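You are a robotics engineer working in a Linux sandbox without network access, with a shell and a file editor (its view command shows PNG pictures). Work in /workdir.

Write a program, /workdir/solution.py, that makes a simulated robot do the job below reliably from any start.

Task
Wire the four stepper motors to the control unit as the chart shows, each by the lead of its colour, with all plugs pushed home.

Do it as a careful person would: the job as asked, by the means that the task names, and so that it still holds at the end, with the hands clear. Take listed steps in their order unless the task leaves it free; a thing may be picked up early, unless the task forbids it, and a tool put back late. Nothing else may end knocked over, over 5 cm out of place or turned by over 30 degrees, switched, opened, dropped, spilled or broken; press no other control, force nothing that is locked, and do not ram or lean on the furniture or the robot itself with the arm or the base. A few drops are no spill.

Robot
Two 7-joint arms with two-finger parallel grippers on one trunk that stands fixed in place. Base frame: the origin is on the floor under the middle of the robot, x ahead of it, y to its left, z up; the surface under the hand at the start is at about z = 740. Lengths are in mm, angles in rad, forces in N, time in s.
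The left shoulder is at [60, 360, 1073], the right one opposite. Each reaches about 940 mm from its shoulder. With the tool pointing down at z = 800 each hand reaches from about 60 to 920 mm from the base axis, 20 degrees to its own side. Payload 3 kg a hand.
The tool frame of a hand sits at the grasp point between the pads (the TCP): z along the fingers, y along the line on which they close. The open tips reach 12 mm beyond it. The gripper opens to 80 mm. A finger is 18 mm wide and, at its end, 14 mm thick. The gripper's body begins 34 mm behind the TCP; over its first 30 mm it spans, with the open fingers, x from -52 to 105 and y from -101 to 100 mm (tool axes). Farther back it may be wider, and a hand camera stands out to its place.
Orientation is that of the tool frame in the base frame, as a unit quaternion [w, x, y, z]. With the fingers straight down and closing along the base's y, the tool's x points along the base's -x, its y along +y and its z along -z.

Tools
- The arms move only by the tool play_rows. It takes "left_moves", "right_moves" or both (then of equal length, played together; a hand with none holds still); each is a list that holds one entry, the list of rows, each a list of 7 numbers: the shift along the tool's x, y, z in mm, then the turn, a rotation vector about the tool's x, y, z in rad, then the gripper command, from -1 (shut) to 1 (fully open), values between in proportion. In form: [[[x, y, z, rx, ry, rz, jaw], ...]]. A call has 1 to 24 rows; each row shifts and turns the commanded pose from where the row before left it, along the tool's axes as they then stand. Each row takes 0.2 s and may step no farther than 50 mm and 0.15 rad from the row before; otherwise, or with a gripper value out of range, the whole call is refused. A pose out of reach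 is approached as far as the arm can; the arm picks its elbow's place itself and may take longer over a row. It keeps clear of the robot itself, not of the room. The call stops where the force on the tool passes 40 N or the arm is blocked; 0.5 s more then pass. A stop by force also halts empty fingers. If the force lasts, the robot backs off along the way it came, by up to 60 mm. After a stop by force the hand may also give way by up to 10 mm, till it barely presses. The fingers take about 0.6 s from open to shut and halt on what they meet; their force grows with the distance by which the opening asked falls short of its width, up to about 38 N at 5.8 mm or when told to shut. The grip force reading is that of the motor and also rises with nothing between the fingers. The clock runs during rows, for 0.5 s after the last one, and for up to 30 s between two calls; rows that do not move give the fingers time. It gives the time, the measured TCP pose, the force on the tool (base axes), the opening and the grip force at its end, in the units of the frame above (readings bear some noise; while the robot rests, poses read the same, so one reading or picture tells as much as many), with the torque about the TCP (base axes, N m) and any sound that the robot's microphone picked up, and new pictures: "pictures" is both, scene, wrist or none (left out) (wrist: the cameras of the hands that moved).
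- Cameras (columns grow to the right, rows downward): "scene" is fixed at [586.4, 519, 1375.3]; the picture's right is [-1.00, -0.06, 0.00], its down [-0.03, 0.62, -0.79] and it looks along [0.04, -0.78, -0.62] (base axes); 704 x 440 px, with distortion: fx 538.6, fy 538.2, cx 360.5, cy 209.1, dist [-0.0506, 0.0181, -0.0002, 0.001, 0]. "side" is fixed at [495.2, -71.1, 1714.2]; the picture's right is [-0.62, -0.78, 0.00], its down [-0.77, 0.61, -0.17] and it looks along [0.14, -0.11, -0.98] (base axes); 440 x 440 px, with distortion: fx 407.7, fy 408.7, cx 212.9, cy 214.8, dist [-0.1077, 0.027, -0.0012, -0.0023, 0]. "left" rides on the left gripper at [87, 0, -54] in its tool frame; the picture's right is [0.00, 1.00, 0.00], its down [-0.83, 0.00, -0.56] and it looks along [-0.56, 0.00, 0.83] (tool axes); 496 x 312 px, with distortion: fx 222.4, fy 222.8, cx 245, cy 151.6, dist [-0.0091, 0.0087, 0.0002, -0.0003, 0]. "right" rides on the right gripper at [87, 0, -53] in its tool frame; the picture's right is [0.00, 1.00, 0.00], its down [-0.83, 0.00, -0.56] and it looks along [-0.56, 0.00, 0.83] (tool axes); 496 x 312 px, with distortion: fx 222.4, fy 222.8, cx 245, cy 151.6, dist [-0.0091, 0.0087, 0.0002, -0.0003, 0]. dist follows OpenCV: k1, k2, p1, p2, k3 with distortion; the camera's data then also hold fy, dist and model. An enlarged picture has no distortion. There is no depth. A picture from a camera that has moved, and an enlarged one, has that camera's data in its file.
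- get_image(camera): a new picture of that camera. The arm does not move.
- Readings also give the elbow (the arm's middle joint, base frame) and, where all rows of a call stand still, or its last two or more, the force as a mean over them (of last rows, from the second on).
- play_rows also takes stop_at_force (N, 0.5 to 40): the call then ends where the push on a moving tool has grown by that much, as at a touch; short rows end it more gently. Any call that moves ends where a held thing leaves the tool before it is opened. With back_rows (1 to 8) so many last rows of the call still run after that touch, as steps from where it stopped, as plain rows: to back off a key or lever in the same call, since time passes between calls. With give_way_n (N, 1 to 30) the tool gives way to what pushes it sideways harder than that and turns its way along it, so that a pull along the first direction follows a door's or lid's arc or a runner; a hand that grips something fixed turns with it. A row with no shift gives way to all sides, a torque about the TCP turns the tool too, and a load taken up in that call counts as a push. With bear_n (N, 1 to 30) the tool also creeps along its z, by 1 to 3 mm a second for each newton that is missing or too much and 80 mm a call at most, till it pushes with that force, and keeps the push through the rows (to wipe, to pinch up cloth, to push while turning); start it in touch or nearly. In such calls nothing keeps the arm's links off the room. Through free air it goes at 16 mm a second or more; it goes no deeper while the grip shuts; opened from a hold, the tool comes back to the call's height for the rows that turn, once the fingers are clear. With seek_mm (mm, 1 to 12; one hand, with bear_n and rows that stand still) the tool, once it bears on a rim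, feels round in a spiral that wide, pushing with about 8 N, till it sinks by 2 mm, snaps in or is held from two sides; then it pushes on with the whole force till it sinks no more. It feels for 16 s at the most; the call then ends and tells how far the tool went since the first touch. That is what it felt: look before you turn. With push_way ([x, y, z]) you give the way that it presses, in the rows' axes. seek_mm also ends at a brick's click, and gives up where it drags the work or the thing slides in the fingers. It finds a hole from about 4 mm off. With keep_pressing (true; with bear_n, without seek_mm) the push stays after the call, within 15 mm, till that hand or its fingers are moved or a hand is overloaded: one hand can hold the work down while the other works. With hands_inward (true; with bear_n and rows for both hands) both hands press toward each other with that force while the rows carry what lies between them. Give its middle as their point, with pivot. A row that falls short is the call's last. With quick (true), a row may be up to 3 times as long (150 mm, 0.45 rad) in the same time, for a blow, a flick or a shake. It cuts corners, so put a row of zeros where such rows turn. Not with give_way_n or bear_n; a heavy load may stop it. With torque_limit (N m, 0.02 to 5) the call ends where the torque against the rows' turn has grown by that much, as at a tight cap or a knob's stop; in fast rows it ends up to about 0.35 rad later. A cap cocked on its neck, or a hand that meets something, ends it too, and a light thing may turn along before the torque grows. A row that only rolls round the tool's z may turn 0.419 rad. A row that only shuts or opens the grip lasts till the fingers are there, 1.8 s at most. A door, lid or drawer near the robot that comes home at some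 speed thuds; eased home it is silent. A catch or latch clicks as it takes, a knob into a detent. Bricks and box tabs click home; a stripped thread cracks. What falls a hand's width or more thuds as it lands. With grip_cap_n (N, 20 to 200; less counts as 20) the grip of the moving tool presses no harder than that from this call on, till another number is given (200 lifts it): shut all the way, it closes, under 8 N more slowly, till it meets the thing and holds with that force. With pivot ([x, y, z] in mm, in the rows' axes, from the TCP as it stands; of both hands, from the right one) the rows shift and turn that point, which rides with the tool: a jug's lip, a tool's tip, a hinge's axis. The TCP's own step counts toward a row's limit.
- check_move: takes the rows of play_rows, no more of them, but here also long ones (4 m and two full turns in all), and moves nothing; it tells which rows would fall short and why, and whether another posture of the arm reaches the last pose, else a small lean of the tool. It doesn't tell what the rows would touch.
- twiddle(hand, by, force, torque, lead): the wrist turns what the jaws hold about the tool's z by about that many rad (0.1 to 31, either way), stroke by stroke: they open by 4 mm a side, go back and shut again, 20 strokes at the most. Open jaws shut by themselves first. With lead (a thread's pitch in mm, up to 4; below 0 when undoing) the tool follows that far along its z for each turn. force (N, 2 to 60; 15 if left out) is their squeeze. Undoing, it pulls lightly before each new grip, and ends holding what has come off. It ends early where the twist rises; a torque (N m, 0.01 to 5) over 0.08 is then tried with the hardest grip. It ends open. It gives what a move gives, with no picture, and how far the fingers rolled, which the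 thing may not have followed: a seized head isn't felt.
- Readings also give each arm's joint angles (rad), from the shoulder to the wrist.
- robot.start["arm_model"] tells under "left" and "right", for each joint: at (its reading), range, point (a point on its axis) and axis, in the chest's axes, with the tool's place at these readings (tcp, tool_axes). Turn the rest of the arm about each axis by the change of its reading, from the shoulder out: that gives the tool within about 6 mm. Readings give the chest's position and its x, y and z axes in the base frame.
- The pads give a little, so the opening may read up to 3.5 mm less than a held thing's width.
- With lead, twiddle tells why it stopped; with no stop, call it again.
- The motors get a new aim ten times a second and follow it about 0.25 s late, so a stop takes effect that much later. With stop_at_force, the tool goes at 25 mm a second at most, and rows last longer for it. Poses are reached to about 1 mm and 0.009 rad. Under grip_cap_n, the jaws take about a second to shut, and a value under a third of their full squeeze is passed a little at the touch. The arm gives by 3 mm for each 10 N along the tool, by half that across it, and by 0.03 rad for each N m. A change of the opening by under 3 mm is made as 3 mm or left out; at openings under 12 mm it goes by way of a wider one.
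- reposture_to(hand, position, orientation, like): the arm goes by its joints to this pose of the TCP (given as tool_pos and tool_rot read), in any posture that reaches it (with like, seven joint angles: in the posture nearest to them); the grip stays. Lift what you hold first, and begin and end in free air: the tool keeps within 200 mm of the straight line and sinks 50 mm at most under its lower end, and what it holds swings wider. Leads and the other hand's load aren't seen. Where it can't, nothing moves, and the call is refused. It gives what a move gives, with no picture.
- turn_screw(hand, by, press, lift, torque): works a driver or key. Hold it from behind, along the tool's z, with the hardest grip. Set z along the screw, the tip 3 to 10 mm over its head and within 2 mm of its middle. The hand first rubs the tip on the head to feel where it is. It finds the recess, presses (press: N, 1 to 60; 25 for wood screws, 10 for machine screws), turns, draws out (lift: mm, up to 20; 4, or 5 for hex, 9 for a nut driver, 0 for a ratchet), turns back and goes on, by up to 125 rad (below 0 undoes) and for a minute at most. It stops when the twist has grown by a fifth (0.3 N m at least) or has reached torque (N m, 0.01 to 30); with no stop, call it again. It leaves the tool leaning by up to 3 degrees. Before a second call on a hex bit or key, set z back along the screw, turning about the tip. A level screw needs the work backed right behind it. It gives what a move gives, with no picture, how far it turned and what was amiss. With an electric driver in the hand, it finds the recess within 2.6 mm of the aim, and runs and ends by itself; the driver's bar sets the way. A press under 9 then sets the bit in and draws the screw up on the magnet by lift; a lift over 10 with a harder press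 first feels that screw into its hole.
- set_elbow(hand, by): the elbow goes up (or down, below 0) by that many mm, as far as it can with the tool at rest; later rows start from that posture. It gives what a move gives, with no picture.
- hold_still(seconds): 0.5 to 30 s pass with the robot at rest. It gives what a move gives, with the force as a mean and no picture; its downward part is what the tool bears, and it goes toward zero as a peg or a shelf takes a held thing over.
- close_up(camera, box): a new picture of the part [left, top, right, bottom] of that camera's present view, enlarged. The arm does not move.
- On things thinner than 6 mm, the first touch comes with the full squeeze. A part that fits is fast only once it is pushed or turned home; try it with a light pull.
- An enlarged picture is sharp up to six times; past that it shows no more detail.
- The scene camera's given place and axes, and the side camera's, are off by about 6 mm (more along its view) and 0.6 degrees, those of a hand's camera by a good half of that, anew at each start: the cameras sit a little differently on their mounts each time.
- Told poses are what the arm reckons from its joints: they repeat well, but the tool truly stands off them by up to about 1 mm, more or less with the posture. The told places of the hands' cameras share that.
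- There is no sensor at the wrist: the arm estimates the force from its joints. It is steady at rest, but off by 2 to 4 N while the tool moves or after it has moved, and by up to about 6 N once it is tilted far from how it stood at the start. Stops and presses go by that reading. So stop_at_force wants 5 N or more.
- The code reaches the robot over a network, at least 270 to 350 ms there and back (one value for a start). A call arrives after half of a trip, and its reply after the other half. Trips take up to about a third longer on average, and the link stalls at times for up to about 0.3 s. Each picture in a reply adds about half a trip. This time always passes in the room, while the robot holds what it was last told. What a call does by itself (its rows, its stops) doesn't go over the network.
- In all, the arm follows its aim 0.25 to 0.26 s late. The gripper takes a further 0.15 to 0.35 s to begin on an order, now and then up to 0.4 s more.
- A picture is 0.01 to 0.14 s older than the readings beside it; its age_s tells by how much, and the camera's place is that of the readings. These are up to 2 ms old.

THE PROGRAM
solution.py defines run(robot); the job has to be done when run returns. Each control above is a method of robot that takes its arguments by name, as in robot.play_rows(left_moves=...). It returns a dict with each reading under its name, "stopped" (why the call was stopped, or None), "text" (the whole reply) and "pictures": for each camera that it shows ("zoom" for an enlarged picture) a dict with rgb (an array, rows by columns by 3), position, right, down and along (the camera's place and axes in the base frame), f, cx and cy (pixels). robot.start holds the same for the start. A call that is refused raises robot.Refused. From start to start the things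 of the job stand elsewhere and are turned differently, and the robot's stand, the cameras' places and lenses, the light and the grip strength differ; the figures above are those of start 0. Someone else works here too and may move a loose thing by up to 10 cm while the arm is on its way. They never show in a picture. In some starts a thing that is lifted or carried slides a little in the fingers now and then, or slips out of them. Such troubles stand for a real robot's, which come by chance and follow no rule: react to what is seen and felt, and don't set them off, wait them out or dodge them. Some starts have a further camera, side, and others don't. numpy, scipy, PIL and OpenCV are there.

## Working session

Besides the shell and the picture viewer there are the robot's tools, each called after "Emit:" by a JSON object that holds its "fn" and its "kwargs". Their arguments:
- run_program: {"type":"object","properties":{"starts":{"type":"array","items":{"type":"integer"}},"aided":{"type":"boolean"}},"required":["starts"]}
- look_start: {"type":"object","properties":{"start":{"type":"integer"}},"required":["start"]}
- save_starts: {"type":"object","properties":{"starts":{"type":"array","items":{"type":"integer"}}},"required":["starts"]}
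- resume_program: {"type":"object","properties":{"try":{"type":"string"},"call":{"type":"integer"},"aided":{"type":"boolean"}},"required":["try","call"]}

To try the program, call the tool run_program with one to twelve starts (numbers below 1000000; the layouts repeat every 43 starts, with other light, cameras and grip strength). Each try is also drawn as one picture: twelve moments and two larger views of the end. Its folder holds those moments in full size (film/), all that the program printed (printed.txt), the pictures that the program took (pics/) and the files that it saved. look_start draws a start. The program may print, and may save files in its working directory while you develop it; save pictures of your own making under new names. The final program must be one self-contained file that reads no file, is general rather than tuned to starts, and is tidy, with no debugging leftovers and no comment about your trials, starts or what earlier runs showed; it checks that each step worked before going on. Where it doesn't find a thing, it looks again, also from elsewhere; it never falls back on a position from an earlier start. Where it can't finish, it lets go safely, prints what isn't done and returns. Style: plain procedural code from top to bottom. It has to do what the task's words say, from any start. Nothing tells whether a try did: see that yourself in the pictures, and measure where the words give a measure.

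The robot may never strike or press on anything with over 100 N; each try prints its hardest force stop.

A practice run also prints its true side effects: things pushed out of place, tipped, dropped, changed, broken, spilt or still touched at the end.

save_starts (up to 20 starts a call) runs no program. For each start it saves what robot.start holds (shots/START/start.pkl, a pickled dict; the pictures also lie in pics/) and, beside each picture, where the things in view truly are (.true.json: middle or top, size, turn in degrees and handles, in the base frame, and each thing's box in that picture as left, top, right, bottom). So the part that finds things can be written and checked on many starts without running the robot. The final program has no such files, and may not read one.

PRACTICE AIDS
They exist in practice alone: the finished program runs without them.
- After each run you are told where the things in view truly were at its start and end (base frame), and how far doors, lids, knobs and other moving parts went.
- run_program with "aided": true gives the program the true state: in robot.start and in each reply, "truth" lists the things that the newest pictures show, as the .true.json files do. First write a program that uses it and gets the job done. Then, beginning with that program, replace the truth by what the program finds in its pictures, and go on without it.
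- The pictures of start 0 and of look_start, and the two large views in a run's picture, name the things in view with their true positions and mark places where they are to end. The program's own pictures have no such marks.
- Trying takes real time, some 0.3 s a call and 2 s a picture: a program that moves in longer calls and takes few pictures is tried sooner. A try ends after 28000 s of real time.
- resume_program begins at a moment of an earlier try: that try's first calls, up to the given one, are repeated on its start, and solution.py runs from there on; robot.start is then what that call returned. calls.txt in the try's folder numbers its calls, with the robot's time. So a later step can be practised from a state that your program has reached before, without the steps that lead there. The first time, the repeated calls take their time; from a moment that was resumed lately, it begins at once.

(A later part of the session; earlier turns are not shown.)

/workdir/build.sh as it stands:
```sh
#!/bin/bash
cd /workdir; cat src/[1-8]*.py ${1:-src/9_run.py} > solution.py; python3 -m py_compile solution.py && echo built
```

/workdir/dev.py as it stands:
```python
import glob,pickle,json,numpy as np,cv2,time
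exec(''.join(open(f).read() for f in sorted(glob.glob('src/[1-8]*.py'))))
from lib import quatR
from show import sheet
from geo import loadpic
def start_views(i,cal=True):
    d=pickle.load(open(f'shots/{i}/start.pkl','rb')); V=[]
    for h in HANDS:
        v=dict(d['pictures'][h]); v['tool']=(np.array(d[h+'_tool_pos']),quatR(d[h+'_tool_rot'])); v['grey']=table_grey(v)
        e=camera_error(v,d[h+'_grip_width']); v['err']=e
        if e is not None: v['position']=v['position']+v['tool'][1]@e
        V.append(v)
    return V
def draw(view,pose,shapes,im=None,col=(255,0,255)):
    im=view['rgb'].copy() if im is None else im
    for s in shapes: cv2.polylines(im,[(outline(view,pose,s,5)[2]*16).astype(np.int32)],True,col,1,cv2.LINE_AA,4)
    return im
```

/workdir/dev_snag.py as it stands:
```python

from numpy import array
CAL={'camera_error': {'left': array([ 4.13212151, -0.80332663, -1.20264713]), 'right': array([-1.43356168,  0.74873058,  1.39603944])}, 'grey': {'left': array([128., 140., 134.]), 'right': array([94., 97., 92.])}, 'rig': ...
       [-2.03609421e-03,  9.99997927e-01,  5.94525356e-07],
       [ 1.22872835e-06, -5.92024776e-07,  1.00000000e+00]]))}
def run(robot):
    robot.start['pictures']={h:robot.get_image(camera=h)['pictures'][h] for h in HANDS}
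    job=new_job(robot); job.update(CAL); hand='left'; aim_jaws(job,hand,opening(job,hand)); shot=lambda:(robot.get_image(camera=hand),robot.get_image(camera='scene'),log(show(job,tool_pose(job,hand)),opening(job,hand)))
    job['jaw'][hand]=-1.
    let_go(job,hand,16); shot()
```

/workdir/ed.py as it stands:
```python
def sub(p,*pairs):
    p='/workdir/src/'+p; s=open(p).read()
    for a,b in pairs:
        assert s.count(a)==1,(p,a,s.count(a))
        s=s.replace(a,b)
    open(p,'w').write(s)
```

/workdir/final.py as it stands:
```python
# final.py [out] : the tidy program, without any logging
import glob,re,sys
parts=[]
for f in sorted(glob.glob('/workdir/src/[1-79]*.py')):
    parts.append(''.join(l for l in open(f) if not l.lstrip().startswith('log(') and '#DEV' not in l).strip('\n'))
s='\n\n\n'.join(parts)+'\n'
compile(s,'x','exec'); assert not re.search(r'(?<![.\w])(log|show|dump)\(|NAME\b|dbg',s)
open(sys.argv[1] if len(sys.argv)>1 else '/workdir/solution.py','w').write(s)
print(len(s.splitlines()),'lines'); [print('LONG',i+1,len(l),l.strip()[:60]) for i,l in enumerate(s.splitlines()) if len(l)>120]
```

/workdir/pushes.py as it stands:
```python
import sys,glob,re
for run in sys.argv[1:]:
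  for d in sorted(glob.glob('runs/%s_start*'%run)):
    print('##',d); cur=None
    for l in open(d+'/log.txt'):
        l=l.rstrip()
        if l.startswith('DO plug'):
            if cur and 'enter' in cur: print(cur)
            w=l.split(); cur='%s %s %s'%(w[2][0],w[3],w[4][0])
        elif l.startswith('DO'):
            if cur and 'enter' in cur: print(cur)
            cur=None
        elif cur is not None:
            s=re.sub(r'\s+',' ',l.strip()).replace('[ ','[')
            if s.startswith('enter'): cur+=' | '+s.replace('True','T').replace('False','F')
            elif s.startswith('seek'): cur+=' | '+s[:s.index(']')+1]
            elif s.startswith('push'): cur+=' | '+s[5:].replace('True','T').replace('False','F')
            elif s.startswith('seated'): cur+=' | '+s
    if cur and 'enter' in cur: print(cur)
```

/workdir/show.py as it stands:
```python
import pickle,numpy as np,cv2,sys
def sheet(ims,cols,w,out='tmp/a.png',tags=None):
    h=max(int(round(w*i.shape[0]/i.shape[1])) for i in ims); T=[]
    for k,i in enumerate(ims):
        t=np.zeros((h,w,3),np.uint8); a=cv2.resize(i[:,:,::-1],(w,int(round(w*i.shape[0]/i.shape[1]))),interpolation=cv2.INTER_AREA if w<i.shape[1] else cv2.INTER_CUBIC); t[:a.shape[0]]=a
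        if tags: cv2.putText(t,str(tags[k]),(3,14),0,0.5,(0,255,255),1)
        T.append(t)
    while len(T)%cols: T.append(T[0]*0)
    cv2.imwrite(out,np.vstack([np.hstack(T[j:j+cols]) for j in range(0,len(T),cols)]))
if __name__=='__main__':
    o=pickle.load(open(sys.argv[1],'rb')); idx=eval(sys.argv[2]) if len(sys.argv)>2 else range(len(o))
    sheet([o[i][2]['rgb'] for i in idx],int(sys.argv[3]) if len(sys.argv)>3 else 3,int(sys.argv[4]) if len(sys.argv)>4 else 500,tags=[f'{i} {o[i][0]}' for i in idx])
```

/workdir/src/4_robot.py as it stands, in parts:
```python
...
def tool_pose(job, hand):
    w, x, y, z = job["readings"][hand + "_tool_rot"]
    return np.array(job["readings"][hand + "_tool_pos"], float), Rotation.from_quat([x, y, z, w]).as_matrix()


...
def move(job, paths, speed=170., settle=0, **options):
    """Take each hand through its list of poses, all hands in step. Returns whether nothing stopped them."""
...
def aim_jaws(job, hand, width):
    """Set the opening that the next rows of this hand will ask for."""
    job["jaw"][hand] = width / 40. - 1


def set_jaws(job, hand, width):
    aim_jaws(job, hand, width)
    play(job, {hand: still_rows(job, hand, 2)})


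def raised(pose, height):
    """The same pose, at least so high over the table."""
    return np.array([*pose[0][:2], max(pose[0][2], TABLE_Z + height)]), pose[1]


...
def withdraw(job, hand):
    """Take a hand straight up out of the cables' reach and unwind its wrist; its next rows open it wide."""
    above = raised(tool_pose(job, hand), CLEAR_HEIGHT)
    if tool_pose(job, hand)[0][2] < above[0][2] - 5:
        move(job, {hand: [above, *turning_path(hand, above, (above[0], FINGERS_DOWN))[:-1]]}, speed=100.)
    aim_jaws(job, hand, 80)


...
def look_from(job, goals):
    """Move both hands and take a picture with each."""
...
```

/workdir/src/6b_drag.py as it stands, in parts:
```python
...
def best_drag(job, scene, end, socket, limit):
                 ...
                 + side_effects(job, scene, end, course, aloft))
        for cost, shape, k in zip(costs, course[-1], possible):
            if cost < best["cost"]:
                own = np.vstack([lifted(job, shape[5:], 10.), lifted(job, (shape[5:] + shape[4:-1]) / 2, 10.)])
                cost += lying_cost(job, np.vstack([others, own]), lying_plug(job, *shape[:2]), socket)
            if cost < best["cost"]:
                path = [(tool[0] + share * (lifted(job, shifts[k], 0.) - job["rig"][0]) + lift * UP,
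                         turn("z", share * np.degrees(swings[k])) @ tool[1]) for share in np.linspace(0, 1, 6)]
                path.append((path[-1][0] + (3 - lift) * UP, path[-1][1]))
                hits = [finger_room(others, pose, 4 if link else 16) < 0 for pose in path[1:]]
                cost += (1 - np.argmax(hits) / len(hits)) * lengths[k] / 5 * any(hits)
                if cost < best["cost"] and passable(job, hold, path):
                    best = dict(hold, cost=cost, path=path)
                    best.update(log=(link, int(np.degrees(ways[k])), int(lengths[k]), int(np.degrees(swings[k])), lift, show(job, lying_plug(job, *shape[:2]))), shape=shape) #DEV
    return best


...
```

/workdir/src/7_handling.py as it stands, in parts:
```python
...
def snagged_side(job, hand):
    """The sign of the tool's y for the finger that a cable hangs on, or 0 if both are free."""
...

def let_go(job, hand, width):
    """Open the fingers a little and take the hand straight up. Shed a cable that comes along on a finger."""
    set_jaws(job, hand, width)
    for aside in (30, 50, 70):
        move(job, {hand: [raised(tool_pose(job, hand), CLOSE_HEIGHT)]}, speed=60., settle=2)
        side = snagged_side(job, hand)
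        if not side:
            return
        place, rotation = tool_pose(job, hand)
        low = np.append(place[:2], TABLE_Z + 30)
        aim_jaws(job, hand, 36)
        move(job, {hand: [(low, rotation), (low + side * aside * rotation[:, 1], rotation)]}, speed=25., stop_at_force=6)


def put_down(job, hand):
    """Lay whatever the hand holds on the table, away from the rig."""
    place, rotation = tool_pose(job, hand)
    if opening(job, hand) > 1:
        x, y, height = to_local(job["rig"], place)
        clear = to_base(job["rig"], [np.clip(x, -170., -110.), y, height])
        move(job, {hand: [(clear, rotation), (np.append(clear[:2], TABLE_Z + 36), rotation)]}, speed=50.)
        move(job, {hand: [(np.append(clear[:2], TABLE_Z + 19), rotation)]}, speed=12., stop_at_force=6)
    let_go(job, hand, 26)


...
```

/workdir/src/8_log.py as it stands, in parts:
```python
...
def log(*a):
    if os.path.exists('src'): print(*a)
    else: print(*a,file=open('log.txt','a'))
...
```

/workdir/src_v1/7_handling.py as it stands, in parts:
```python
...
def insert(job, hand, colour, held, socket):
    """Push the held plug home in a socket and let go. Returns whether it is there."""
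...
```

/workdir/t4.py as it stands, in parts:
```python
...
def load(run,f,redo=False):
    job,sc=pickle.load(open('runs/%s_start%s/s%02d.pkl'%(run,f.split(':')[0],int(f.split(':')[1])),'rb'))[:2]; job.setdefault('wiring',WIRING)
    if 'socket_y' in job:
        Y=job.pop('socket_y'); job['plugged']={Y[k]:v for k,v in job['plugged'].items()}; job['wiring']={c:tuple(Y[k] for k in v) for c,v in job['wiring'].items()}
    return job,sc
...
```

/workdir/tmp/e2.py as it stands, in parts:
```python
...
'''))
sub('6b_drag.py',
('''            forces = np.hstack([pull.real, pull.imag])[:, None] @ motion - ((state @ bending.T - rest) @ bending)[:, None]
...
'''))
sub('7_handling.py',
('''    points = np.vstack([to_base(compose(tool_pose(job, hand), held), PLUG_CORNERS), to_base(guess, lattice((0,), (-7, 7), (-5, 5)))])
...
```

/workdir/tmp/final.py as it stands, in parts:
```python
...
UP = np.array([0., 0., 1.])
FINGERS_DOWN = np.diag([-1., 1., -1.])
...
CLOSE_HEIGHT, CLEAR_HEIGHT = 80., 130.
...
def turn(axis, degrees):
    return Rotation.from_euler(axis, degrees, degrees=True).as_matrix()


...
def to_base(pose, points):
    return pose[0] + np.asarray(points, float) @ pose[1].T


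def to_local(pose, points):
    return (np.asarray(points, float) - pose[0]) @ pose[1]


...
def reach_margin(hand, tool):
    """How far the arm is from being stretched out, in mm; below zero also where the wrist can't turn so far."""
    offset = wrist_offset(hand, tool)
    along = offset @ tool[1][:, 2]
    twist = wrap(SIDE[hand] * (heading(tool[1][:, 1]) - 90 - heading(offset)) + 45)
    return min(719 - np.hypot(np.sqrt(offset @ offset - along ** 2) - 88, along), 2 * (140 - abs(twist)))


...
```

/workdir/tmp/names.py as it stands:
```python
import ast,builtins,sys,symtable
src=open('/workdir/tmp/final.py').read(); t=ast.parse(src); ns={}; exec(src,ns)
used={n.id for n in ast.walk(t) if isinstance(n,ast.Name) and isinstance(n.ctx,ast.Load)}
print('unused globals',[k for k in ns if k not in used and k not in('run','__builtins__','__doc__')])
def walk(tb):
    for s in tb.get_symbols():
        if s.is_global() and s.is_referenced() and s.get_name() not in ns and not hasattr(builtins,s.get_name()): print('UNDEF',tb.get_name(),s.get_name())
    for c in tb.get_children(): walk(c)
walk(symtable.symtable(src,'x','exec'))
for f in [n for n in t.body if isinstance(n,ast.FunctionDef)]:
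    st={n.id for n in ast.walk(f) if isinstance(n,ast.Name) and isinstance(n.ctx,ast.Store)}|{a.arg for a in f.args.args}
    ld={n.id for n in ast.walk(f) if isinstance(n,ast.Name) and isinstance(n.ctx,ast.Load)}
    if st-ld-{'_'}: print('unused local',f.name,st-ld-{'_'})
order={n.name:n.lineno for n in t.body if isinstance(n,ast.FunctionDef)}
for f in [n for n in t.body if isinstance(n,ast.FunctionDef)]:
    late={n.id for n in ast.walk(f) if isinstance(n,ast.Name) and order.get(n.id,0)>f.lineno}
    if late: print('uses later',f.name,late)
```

View /workdir/tmp/a.png

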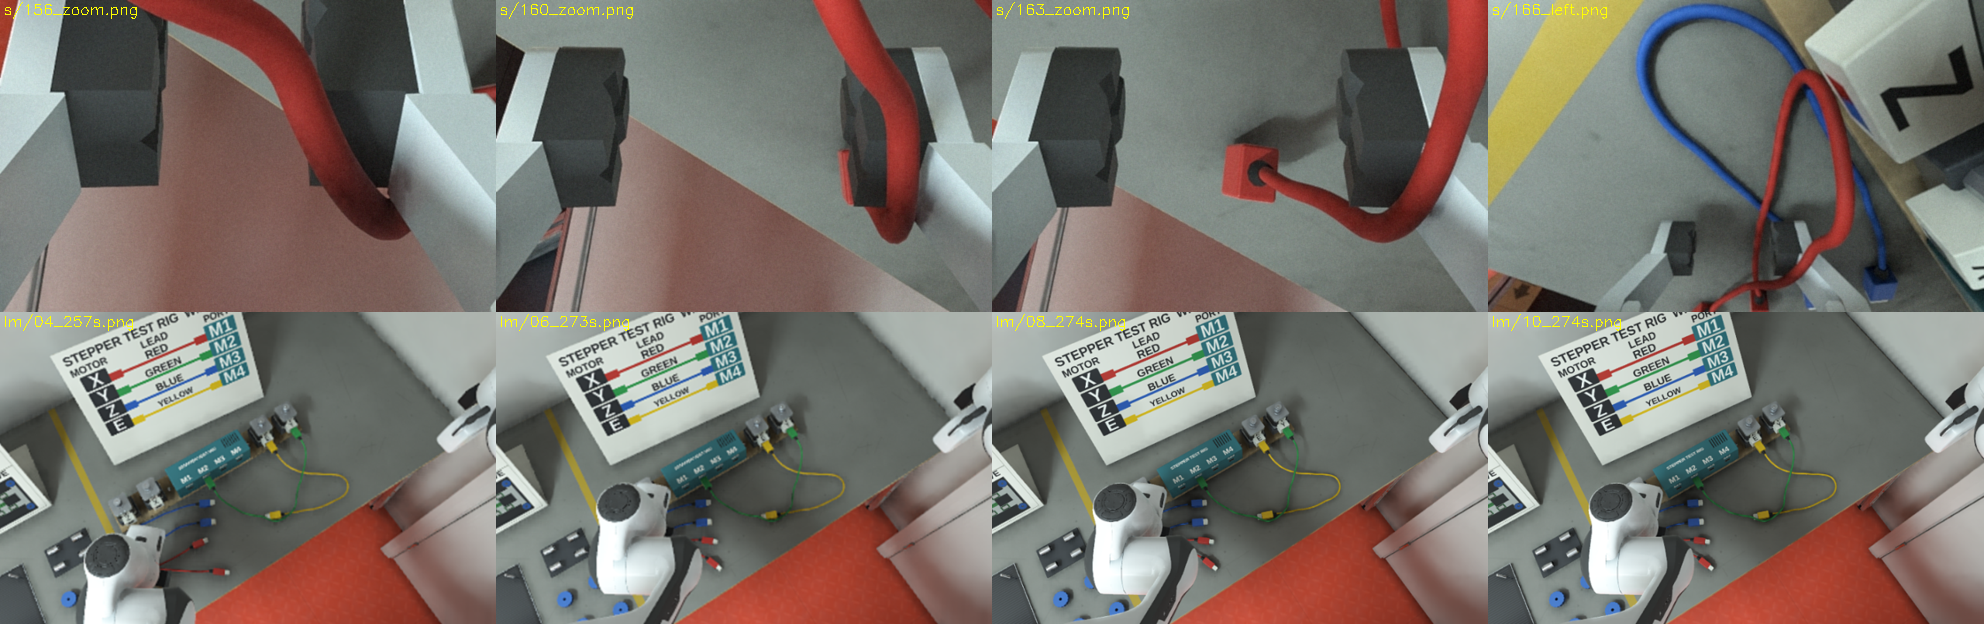

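```bash
cd /workdir; python3 - <<'E'
s=open('/workdir/dev_snag.py').read()
i=s.index("    let_go(job,hand,16)")
open('/workdir/dev_snag.py','w').write(s[:i]+'''    set_jaws(job,hand,16); move(job,{hand:[raised(tool_pose(job,hand),80)]},speed=60.,settle=2)
    side=snagged_side(job,hand); p,R=raised(tool_pose(job,hand),95); aim_jaws(job,hand,50)
    for a in (30,45,55,65):
        move(job,{hand:[(p,R@turn('x',-side*a))]},speed=60.,settle=3); log(a,(R@turn('x',-side*a))[2,1],snagged_side(job,hand),job['readings']['left_joint angles']); shot()
    move(job,{hand:[(p,R)]},speed=60.,settle=3); log(snagged_side(job,hand)); shot()
''')
E
./build.sh dev_snag.py
```

```text
built
```

Emit:
{"fn": "resume_program", "kwargs": {"try": "025_start98", "call": 123}}

```text
start 98: the program ran to its end; ended at 272 s after 25 calls; force stops 0; side effects: none; picture: runs/029_start98/film.png
truly, at the start (base frame, mm): red lead middle [634.0, 235.0, 742.0]; red plug middle [608.0, 120.0, 746.0], turned 178.0 degrees; red plug middle [654.0, 118.0, 746.0], turned 178.0 degrees; green lead middle [683.0, -195.0, 742.0]; green plug middle [696.0, -77.0, 746.0], turned -17.0 degrees; green plug middle [740.0, -91.0, 746.0], turned -17.0 degrees; blue lead middle [753.0, 145.0, 742.0]; blue plug middle [705.0, 45.0, 746.0], turned 153.0 degrees; blue plug middle [746.0, 24.0, 746.0], turned 153.0 degrees; yellow lead middle [565.0, -200.0, 742.0]; yellow plug middle [588.0, -84.0, 746.0], turned -22.0 degrees; yellow plug middle [630.0, -102.0, 746.0], turned -22.0 degrees; levelling nut middle [641.0, 298.0, 747.0], turned 0.0 degrees; levelling nut middle [713.0, 310.0, 747.0], turned 0.0 degrees; levelling nut middle [641.0, 373.0, 747.0], turned 0.0 degrees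; levelling nut middle [713.0, 385.0, 747.0], turned 0.0 degrees
truly, at the end (base frame, mm): red lead middle [649.0, 230.0, 755.0]; red plug middle [594.0, 111.0, 748.0], turned -111.0 degrees; red plug middle [668.0, 129.0, 748.0], turned 137.0 degrees; green lead middle [674.0, -125.0, 763.0]; green plug middle [772.0, -8.0, 780.0], turned -90.0 degrees; green plug middle [772.0, -250.0, 780.0], turned -90.0 degrees; blue lead middle [753.0, 145.0, 742.0]; blue plug middle [705.0, 45.0, 746.0], turned 153.0 degrees; blue plug middle [746.0, 24.0, 746.0], turned 153.0 degrees; yellow lead middle [640.0, -219.0, 751.0]; yellow plug middle [634.0, -100.0, 746.0], turned -22.0 degrees; yellow plug middle [772.0, -180.0, 780.0], turned -90.0 degrees; levelling nut middle [629.0, 289.0, 747.0], turned 5.0 degrees; levelling nut middle [713.0, 310.0, 747.0], turned 0.0 degrees; levelling nut middle [641.0, 373.0, 747.0], turned 0.0 degrees; levelling nut middle [713.0, 385.0, 747.0], turned 0.0 degrees
```

```bash
cd /workdir; cat runs/029_start98/log.txt; python3 - <<'E'
from dev import *
from PIL import Image
fs=sorted(glob.glob('runs/029_start98/pics/*_left.png'))[-5:]+sorted(glob.glob('runs/029_start98/pics/*_scene.png'))[-5:]
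sheet([np.array(Image.open(f).convert('RGB').resize((496,312))) for f in fs],5,400,tags=[f[-14:] for f in fs])
E
```

```text
  SNAG [0.   0.19]
  SNAG [0.   0.46]
30 0.4952514109479009 1 [-0.517, 0.59, 0.606, 2.334, -0.422, -0.084, -1.925]
(-154 262 94|49 0 150) 49.7
  SNAG [0.   0.65]
45 0.7032241942175491 1 [-0.611, 0.731, 0.635, 2.37, -0.517, -0.405, -1.984]
(-155 262 94|49 -0 135) 49.7
  SNAG [0.   0.42]
55 0.8159982256811464 1 [-0.726, 0.901, 0.719, 2.374, -0.531, -0.574, -2.147]
(-154 262 94|48 -0 125) 49.7
65 0.903978563972448 0 [-1.03, 1.293, 1.025, 2.409, -0.274, -0.567, -2.779]
(-154 261 95|48 -0 116) 49.7
  SNAG [0. 0.]
0
(-155 262 94|49 0 -180) 49.7
```

View /workdir/tmp/a.png

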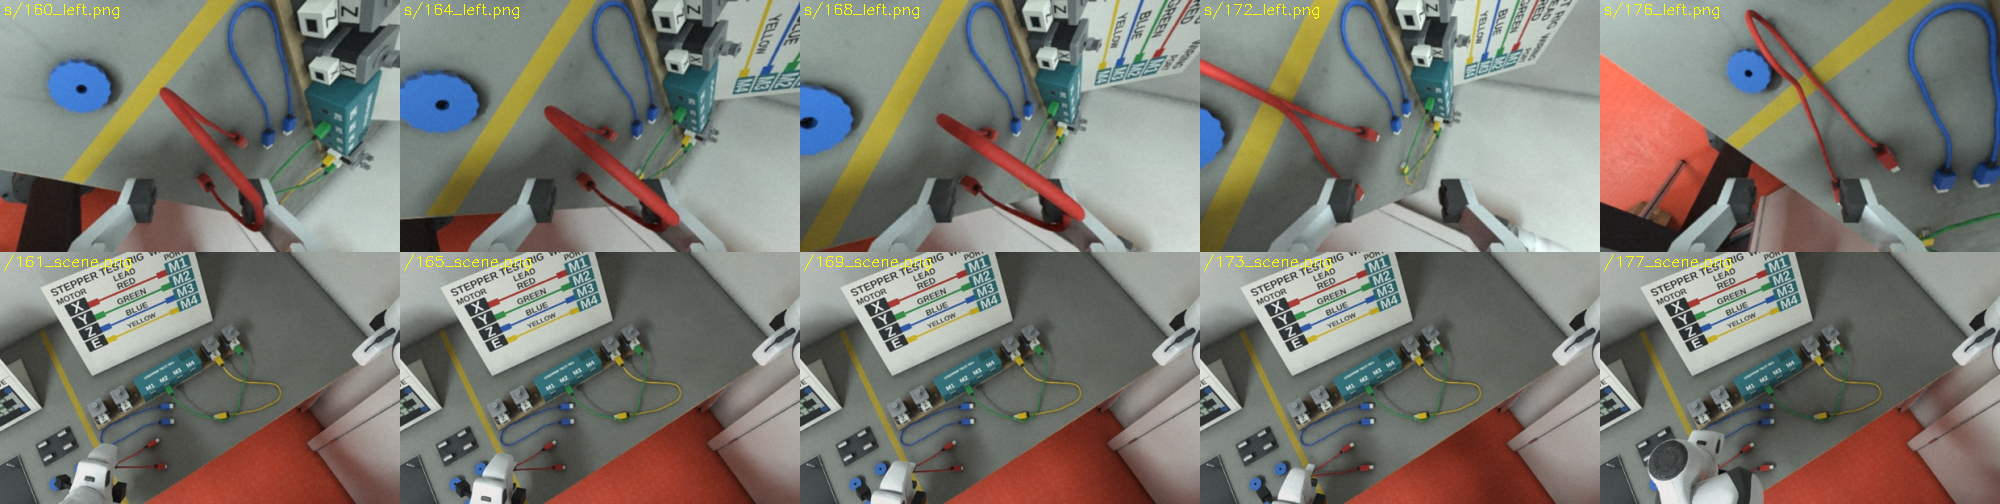

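```bash
cd /workdir; cat > tmp/e4.py <<'E'
import sys; sys.path.insert(0,'/workdir')
from ed import sub
s=open('/workdir/src/7_handling.py').read()
old=s[s.index('def let_go('):s.index('def put_down(')]
sub('7_handling.py',(old,'''def shed_cable(job, hand, side):
    """Away from the rig, roll the hand till a cable slides off the finger on this side, and come back."""
    start = tool_pose(job, hand)
    x, y, _ = to_local(job["rig"], start[0])
    place = to_base(job["rig"], [min(x, -120.), y, 110.])
    for yaw in (0, 45, -45, 90, -90):
        level = place, turn("z", yaw) @ start[1]
        rolled = place, level[1] @ turn("x", -70 * side)
        if rolled[1][0, 2] > -.3 and reach_margin(hand, level) > 0:
            aim_jaws(job, hand, 56)
            move(job, {hand: [level, rolled]}, speed=60., settle=4)
            move(job, {hand: [level, start]}, speed=60., settle=2)
            return


def let_go(job, hand, width):
    """Open the fingers a little, take the hand straight up, and see that no cable has come along."""
    set_jaws(job, hand, width)
    move(job, {hand: [raised(tool_pose(job, hand), CLOSE_HEIGHT)]}, speed=60., settle=2)
    for _ in range(3):
        side = snagged_side(job, hand)
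        if not side:
            return
        shed_cable(job, hand, side)


'''))
sub('6b_drag.py',('''                path.append((path[-1][0] + (3 - lift) * UP, path[-1][1]))
''','''                if link == 0:
                    path.append((path[-1][0] + (3 - lift) * UP, path[-1][1]))
'''))
s=open('/workdir/dev_snag.py').read()
i=s.index("    set_jaws(job,hand,16)")
open('/workdir/dev_snag.py','w').write(s[:i]+"    let_go(job,hand,16); shot(); withdraw(job,hand); look_from(job,{hand:(np.array([600,200,950.]),FINGERS_DOWN)}); log(job['readings']['left_joint angles'])\n")
E
python3 tmp/e4.py; ./build.sh dev_snag.py
```

```text
built
```

Emit:
{"fn": "resume_program", "kwargs": {"try": "025_start98", "call": 123}}

```text
start 98: the program ran to its end; ended at 270 s after 13 calls; force stops 0; side effects: none; picture: runs/030_start98/film.png
truly, at the start (base frame, mm): red lead middle [634.0, 235.0, 742.0]; red plug middle [608.0, 120.0, 746.0], turned 178.0 degrees; red plug middle [654.0, 118.0, 746.0], turned 178.0 degrees; green lead middle [683.0, -195.0, 742.0]; green plug middle [696.0, -77.0, 746.0], turned -17.0 degrees; green plug middle [740.0, -91.0, 746.0], turned -17.0 degrees; blue lead middle [753.0, 145.0, 742.0]; blue plug middle [705.0, 45.0, 746.0], turned 153.0 degrees; blue plug middle [746.0, 24.0, 746.0], turned 153.0 degrees; yellow lead middle [565.0, -200.0, 742.0]; yellow plug middle [588.0, -84.0, 746.0], turned -22.0 degrees; yellow plug middle [630.0, -102.0, 746.0], turned -22.0 degrees; levelling nut middle [641.0, 298.0, 747.0], turned 0.0 degrees; levelling nut middle [713.0, 310.0, 747.0], turned 0.0 degrees; levelling nut middle [641.0, 373.0, 747.0], turned 0.0 degrees; levelling nut middle [713.0,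 385.0, 747.0], turned 0.0 degrees
truly, at the end (base frame, mm): red lead middle [667.0, 241.0, 755.0]; red plug middle [597.0, 131.0, 748.0], turned -81.0 degrees; red plug middle [669.0, 138.0, 748.0], turned 121.0 degrees; green lead middle [674.0, -125.0, 763.0]; green plug middle [772.0, -8.0, 780.0], turned -90.0 degrees; green plug middle [772.0, -250.0, 780.0], turned -90.0 degrees; blue lead middle [753.0, 145.0, 742.0]; blue plug middle [705.0, 45.0, 746.0], turned 153.0 degrees; blue plug middle [746.0, 24.0, 746.0], turned 153.0 degrees; yellow lead middle [640.0, -219.0, 751.0]; yellow plug middle [634.0, -100.0, 746.0], turned -22.0 degrees; yellow plug middle [772.0, -180.0, 780.0], turned -90.0 degrees; levelling nut middle [629.0, 289.0, 747.0], turned 5.0 degrees; levelling nut middle [713.0, 310.0, 747.0], turned 0.0 degrees; levelling nut middle [641.0, 373.0, 747.0], turned 0.0 degrees; levelling nut middle [713.0, 385.0, 747.0], turned 0.0 degrees
```

```bash
cd /workdir; cat runs/030_start98/log.txt; grep -h "STOP" runs/02[145]*/log.txt | cut -c1-330; python3 pushes.py 025 | tail -15; cat runs/025_start*/printed.txt | sort | uniq -c
```

```text
  SNAG [0.   0.19]
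(-154 262 78|49 -0 -180) 55.7
[0.632, 0.211, -0.349, 2.149, 0.096, 0.796, 0.218]
  STOP 388.4 stopped in row 3 (right hand): the force on the tool passed its limit at 41 N (the readings are from after the stop); the commanded pose is now the measured one [('right', [0.007, 0.792, 0.066, 1.778, -0.251, 0.248, 0.276], [766.1, -299.8, 790.0])]
  STOP 309.4 stopped in row 7 (right hand): the force on the tool passed its limit at 40 N (the readings are from after the stop); the commanded pose is now the measured one [('right', [0.099, 0.81, 0.199, 1.742, 0.127, 0.552, -1.785], [696.9, -156.0, 765.0])]
  STOP 297.0 stopped in row 17 (right hand): the arm was blocked; the commanded pose is now the measured one [('right', [-0.332, 0.674, 0.311, 2.03, -0.41, 0.501, -1.815], [644.7, -359.3, 761.6])]
b Z l | enter [-12.8 -0.1 0.2] T -7.9 [-4.1 -0.9 -0.1] | 4.0 T T [1. 0. -0.3] [-16. 1.2 2.4] | seated [1. 0.1 -0.3] (2 221 38|-0 -0 0) 1.0
g M2 r | enter [-11.9 0.1 -0.3] T -7.3 [-2.8 -0.8 1.6] | 4.0 T T [1.1 0.3 -0.3] [-14.3 -1.6 2.5] | seated [0.3 0.1 0. ] (2 23 38|-0 1 -0) 1.0
g Y r | enter [-12.3 0.9 -0.1] T -7.6 [-4.6 -1.6 0.1] | 4.0 T T [0.5 0. -0.1] [-15.9 -3.4 4.1] | seated [1.1 0. -0.1] (3 -219 38|-0 0 0) 1.0
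y E r | enter [-13. -0.7 -0.1] T -8.2 [-2.7 -0.7 -0.1] | 4.0 T T [0.6 0.3 -0.4] [-14.8 -1.8 3. ] | seated [1. -0. -0.6] (2 -149 38|-0 0 0) 1.0
y M4 r | enter [-11.9 -0. 0.3] T -6.9 [-3.9 -0.4 -0.7] | 4.0 T T [-0.1 0.3 -0.2] [-14.9 -3.1 3. ] | seated [0. 0.1 0.1] (2 -65 38|-0 1 -0) 1.0
r M1 l | enter [-13.3 -0.7 -0.4] T -8.7 [-4. -1. 1.7] | 4.0 T T [0. -0.1 -0.1] [-19.3 2.3 2.9] | seated [0. -0.1 -0.3] (2 67 38|0 0 0) 1.0 | seated [0.3 0.2 0. ] (2 -21 38|-1 -0 0) 1.0 | seated [0.1 -0.1 -0.2] (2 67 38|0 0 0) 1.0 | seated [1.1 0.3 -0.6] (2 151 38|-1 0 0) 1.0 | seated [1. -0.1 0.1] (2 221 38|0 -3 -0) 0.79 | seated [0.8 0.2 0. ] (3 -218 38|-0 -0 -0) 1.0 | seated [0.8 0.2 -0.4] (2 -149 38|-0 0 0) 1.0 | seated [0.2 0.2 -0.1] (2 -65 38|-0 1 -0) 1.0 | seated [0.5 0. -0.1] (2 23 38|2 0 0) 1.0
## runs/025_start98
y E r | enter [-12.9 -0.2 0.8] T -7.9 [-1.5 0.6 1.1] | 4.0 T T [1.2 0.1 -0.1] [-12.1 -0.6 3.9] | seated [0.7 0. 0.1] (2 -149 39|-0 1 -0) 1.0
g M2 r | enter [-12.4 0. -0.2] T -8.2 [-3.3 -0.4 2.1] | 4.0 T T [0.8 0.3 -0.3] [-14.7 -3.4 4.8] | seated [0.3 0.3 0. ] (2 23 39|0 0 -0) 1.0
g Y r | enter [-13.2 -0.4 0. ] T -7.9 [0. 0.6 1.2] | 4.0 T T [1.1 -0. 0.1] [-13.5 -1. 2. ] | seated [0.4 0.3 -0.2] (2 -219 39|-0 0 0) 1.0
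r X l | enter [-13.1 -0. -0.1] T -8.2 [-2.7 -0.7 -0.7] | 4.0 T T [0.3 -0.4 -0.3] [-14.2 0.4 2.1] | seated [1. -0.3 -0.4] (2 150 40|-0 0 -0) 0.99
b M3 r | enter [-12.6 -0.4 0.1] T -7.3 [-1. 1.8 0.5] | 4.0 T T [1.1 0.1 -0.2] [-10. -1.6 4.6] | seated [-0.4 0.2 0.3] (1 -21 39|-0 1 1) 1.0
b Z l | enter [-13. -0.5 -0.1] T -8.1 [-2.5 -0.8 -0.6] | 4.0 T T [0.9 -0.1 -0.3] [-13.2 -1.1 2.4] | seated [0.1 -0.1 0.2] (2 220 40|-0 1 0) 1.0
y M4 r | enter [-12.4 0.1 -0.1] T -7.5 [-2.9 0. 3.6] | 4.0 T T [1. 0.2 0.1] [-12.3 -1.6 4. ] | seated [0.1 0.5 0.2] (2 -65 39|0 1 -0) 1.0
r M1 l | enter [-12.3 -0.2 -0.3] T -8.0 [-3.6 -2.1 0. ] | 4.0 T T [-0.1 -0.5 0.2] [-16.8 3.5 5.5] | seated [-0.2 -0.3 0.3] (2 66 40|0 1 -0) 1.0 | seated [-0.2 -0.1 0.4] (2 66 40|0 1 -0) 1.0 | seated [1.1 -0.3 -0.5] (2 150 40|-0 -0 -0) 0.96 | seated [0.2 -0.2 -0.2] (2 220 40|0 0 -0) 1.0 | seated [0.4 0.3 -0.2] (2 -219 39|-1 0 0) 1.0 | seated [0.8 0.3 0. ] (2 -149 39|-0 0 -0) 1.0 | seated [0.2 0.3 0.1] (2 -65 39|0 1 -0) 1.0 | seated [-0.3 0.1 0.5] (1 -21 39|0 1 1) 0.98 | seated [0.1 0.3 -0.3] (2 23 39|-0 -1 -0) 1.0
     12 All four motors are wired, with all plugs pushed home.
```

```bash
cd /workdir; export OMP_NUM_THREADS=1; python3 - <<'E'
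import pickle
d=pickle.load(open('shots/18/start.pkl','rb'))
m=d['arm_model']['right']; print([j['range'] for j in (m['joints'] if 'joints' in m else m)] if not isinstance(m,dict) or 'joints' in m else {k:v for k,v in m.items()})
E
awk '/^== 4 /,/^== 6 /' runs/025_start18/log.txt | cut -c1-200; ls runs/025_start18/film; python3 t4.py 025 18:{3,4,5,6,7,10}
```

```text
{'at': [0.04835, -0.21066, 0.08238, 2.35602, 0.02025, 0.99536, 0.11781], 'range': [[-2.86234, 2.86234], [-1.72788, 1.72788], [-2.86234, 2.86234], [0.10472, 3.03687], [-2.86234, 2.86234], [-0.57596, 3.12414], [-3.64774, 2.07694]], 'point': [[60.0, -360.0, 0.0], [60.0, -360.0, 0.0], [-6.0, -363.2, 309.0], [74.0, -352.5, 326.2], [438.3, -307.8, 186.5], [438.3, -307.8, 186.5], [525.8, -297.4, 79.6]], 'axis': [[0.0, 0.0, 1.0], [-0.0483, 0.9988, 0.0], [-0.2088, -0.0101, 0.9779], [-0.1284, 0.9916, -0.0172], [0.8333, 0.0985, -0.544], [-0.1175, 0.9931, -0.0002], [0.0003, -0.0001, -1.0]], 'slides': [False, False, False, False, False, False, False], 'tcp': [525.8, -297.4, -20.4], 'tool_axes': [[-1.0, 0.0, -0.0003], [0.0, 1.0, -0.0001], [0.0003, -0.0001, -1.0]]}
== 4 t 260.1 X M3
   grip blue 220.0 (-20 64 6|1 -1 0) 0.0 1.2 37.2
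   grip green -220.0 (-54 -87 7|96 1 -0) 12.0 inf inf
   drag green -220.0 24.4 (10, 210, 130, 35, 10.0, '(-106 -162 7|77 0 0)')
   grip green 22.0 (-100 -91 6|94 4 -3) 16.0 8.3 36.3
   grip yellow -150.0 (-38 9 7|89 6 -4) 28.0 inf inf
DO drag green Y right 34.2 (10, 210, 130, 35, 10.0, '(-106 -162 7|77 0 0)')
  cable [ 0.5 -0.   0. ] 0.83
  down [0.4 0.2 0.7] [1.5 0.  2.7] 
  pinch 2.6
  STOP 297.0 stopped in row 17 (right hand): the arm was blocked; the commanded pose is now the measured one [('right', [-0.332, 0.674, 0.311, 2.03, -0.41, 0.501, -1.815], [644.7, -359.3, 761.6])]
  dragged 2.6 [1.7 1.6 1. ] stopped in row 17 (right hand): the arm was blocked; the commanded pose is now the measured one
== 5 t 312.5 X M3
   grip blue 220.0 (-20 64 6|1 -1 0) 0.0 1.2 37.2
   grip yellow -150.0 (-36 8 6|87 1 0) 10.0 inf inf
   drag yellow -150.0 27.2 (19, 210, 130, -35, 10.0, '(-80 -83 6|59 0 0)')
   grip green -220.0 (-78 -169 7|63 5 -0) 12.0 10.6 22.6
   drag green -220.0 4.7 (4, 180, 50, 35, 10.0, '(-184 -166 6|108 0 0)')
   grip green 22.0 (-115 -165 6|64 4 -1) 16.0 9.2 25.2
DO drag green Y right 22.6 (4, 180, 50, 35, 10.0, '(-184 -166 6|108 0 0)')
  cable [ 1.  -0.3  0. ] 0.91
  down [0.3 0.1 0.8] [-0.2 -0.7  0.8] 
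  pinch 2.4
  dragged 2.4 [-0.2  0.7  0.7] stopped in row 7 (right hand): the force on the tool changed by as much as was asked; the commanded pose now lies on the row's line, as far along as the tool got
== 6 t 362.0 X M3
00_0s.png
01_47s.png
02_72s.png
03_127s.png
04_174s.png
05_260s.png
06_328s.png
07_478s.png
08_595s.png
09_819s.png
10_958s.png
11_1090s.png
```

View /workdir/tmp/a.png

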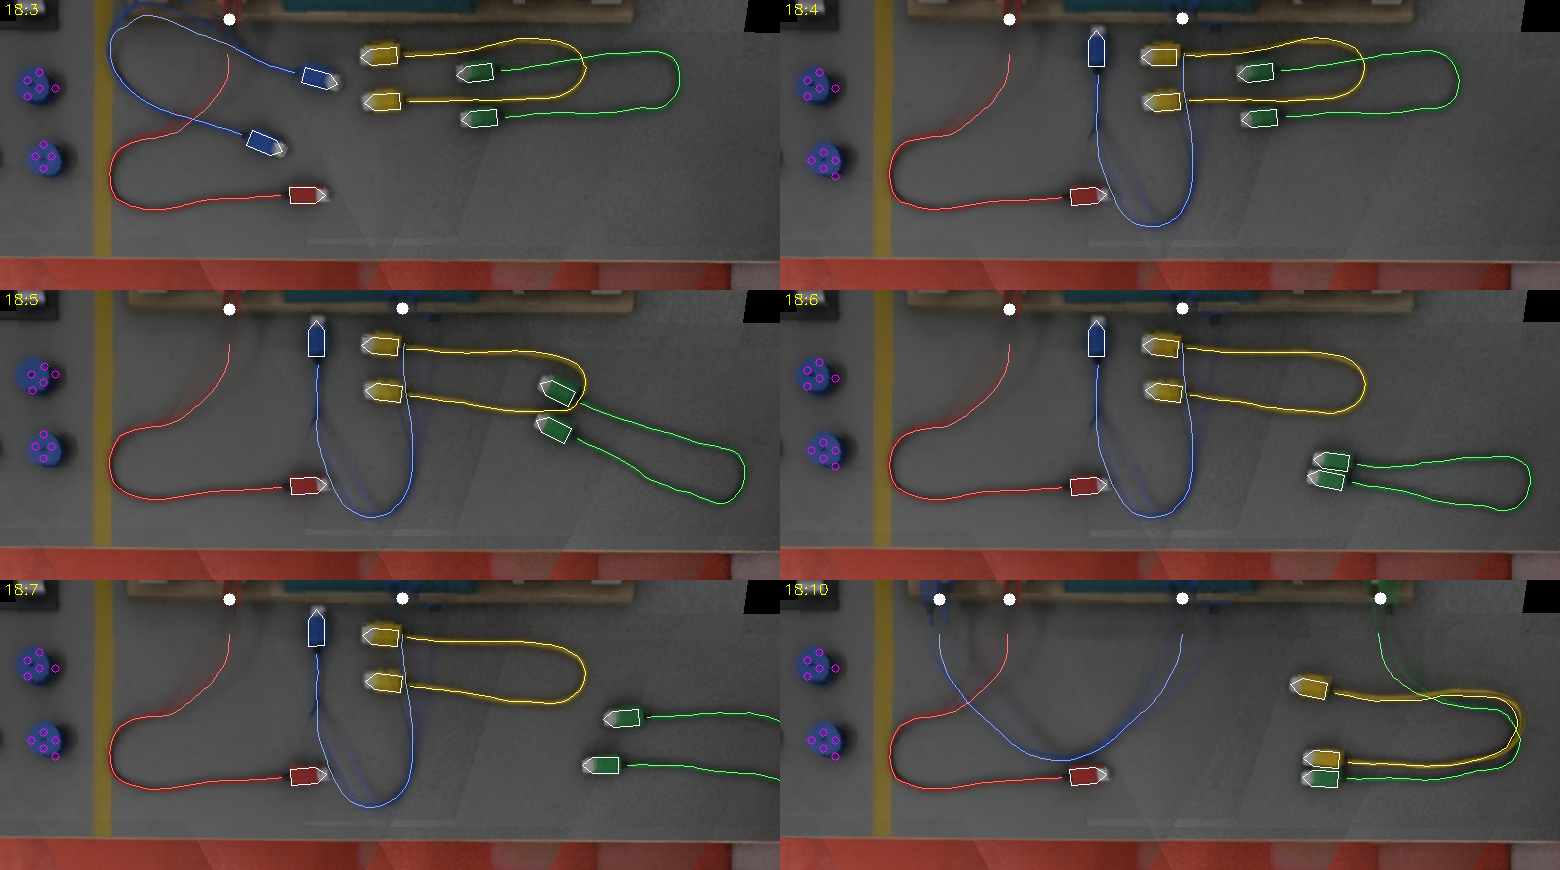

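```bash
cd /workdir; python3 final.py tmp/final.py; python3 tmp/names.py; ./build.sh; rm -rf src_v5; cp -r src src_v5
```

```text
1614 lines
unused globals []
UNDEF top hand
built
```

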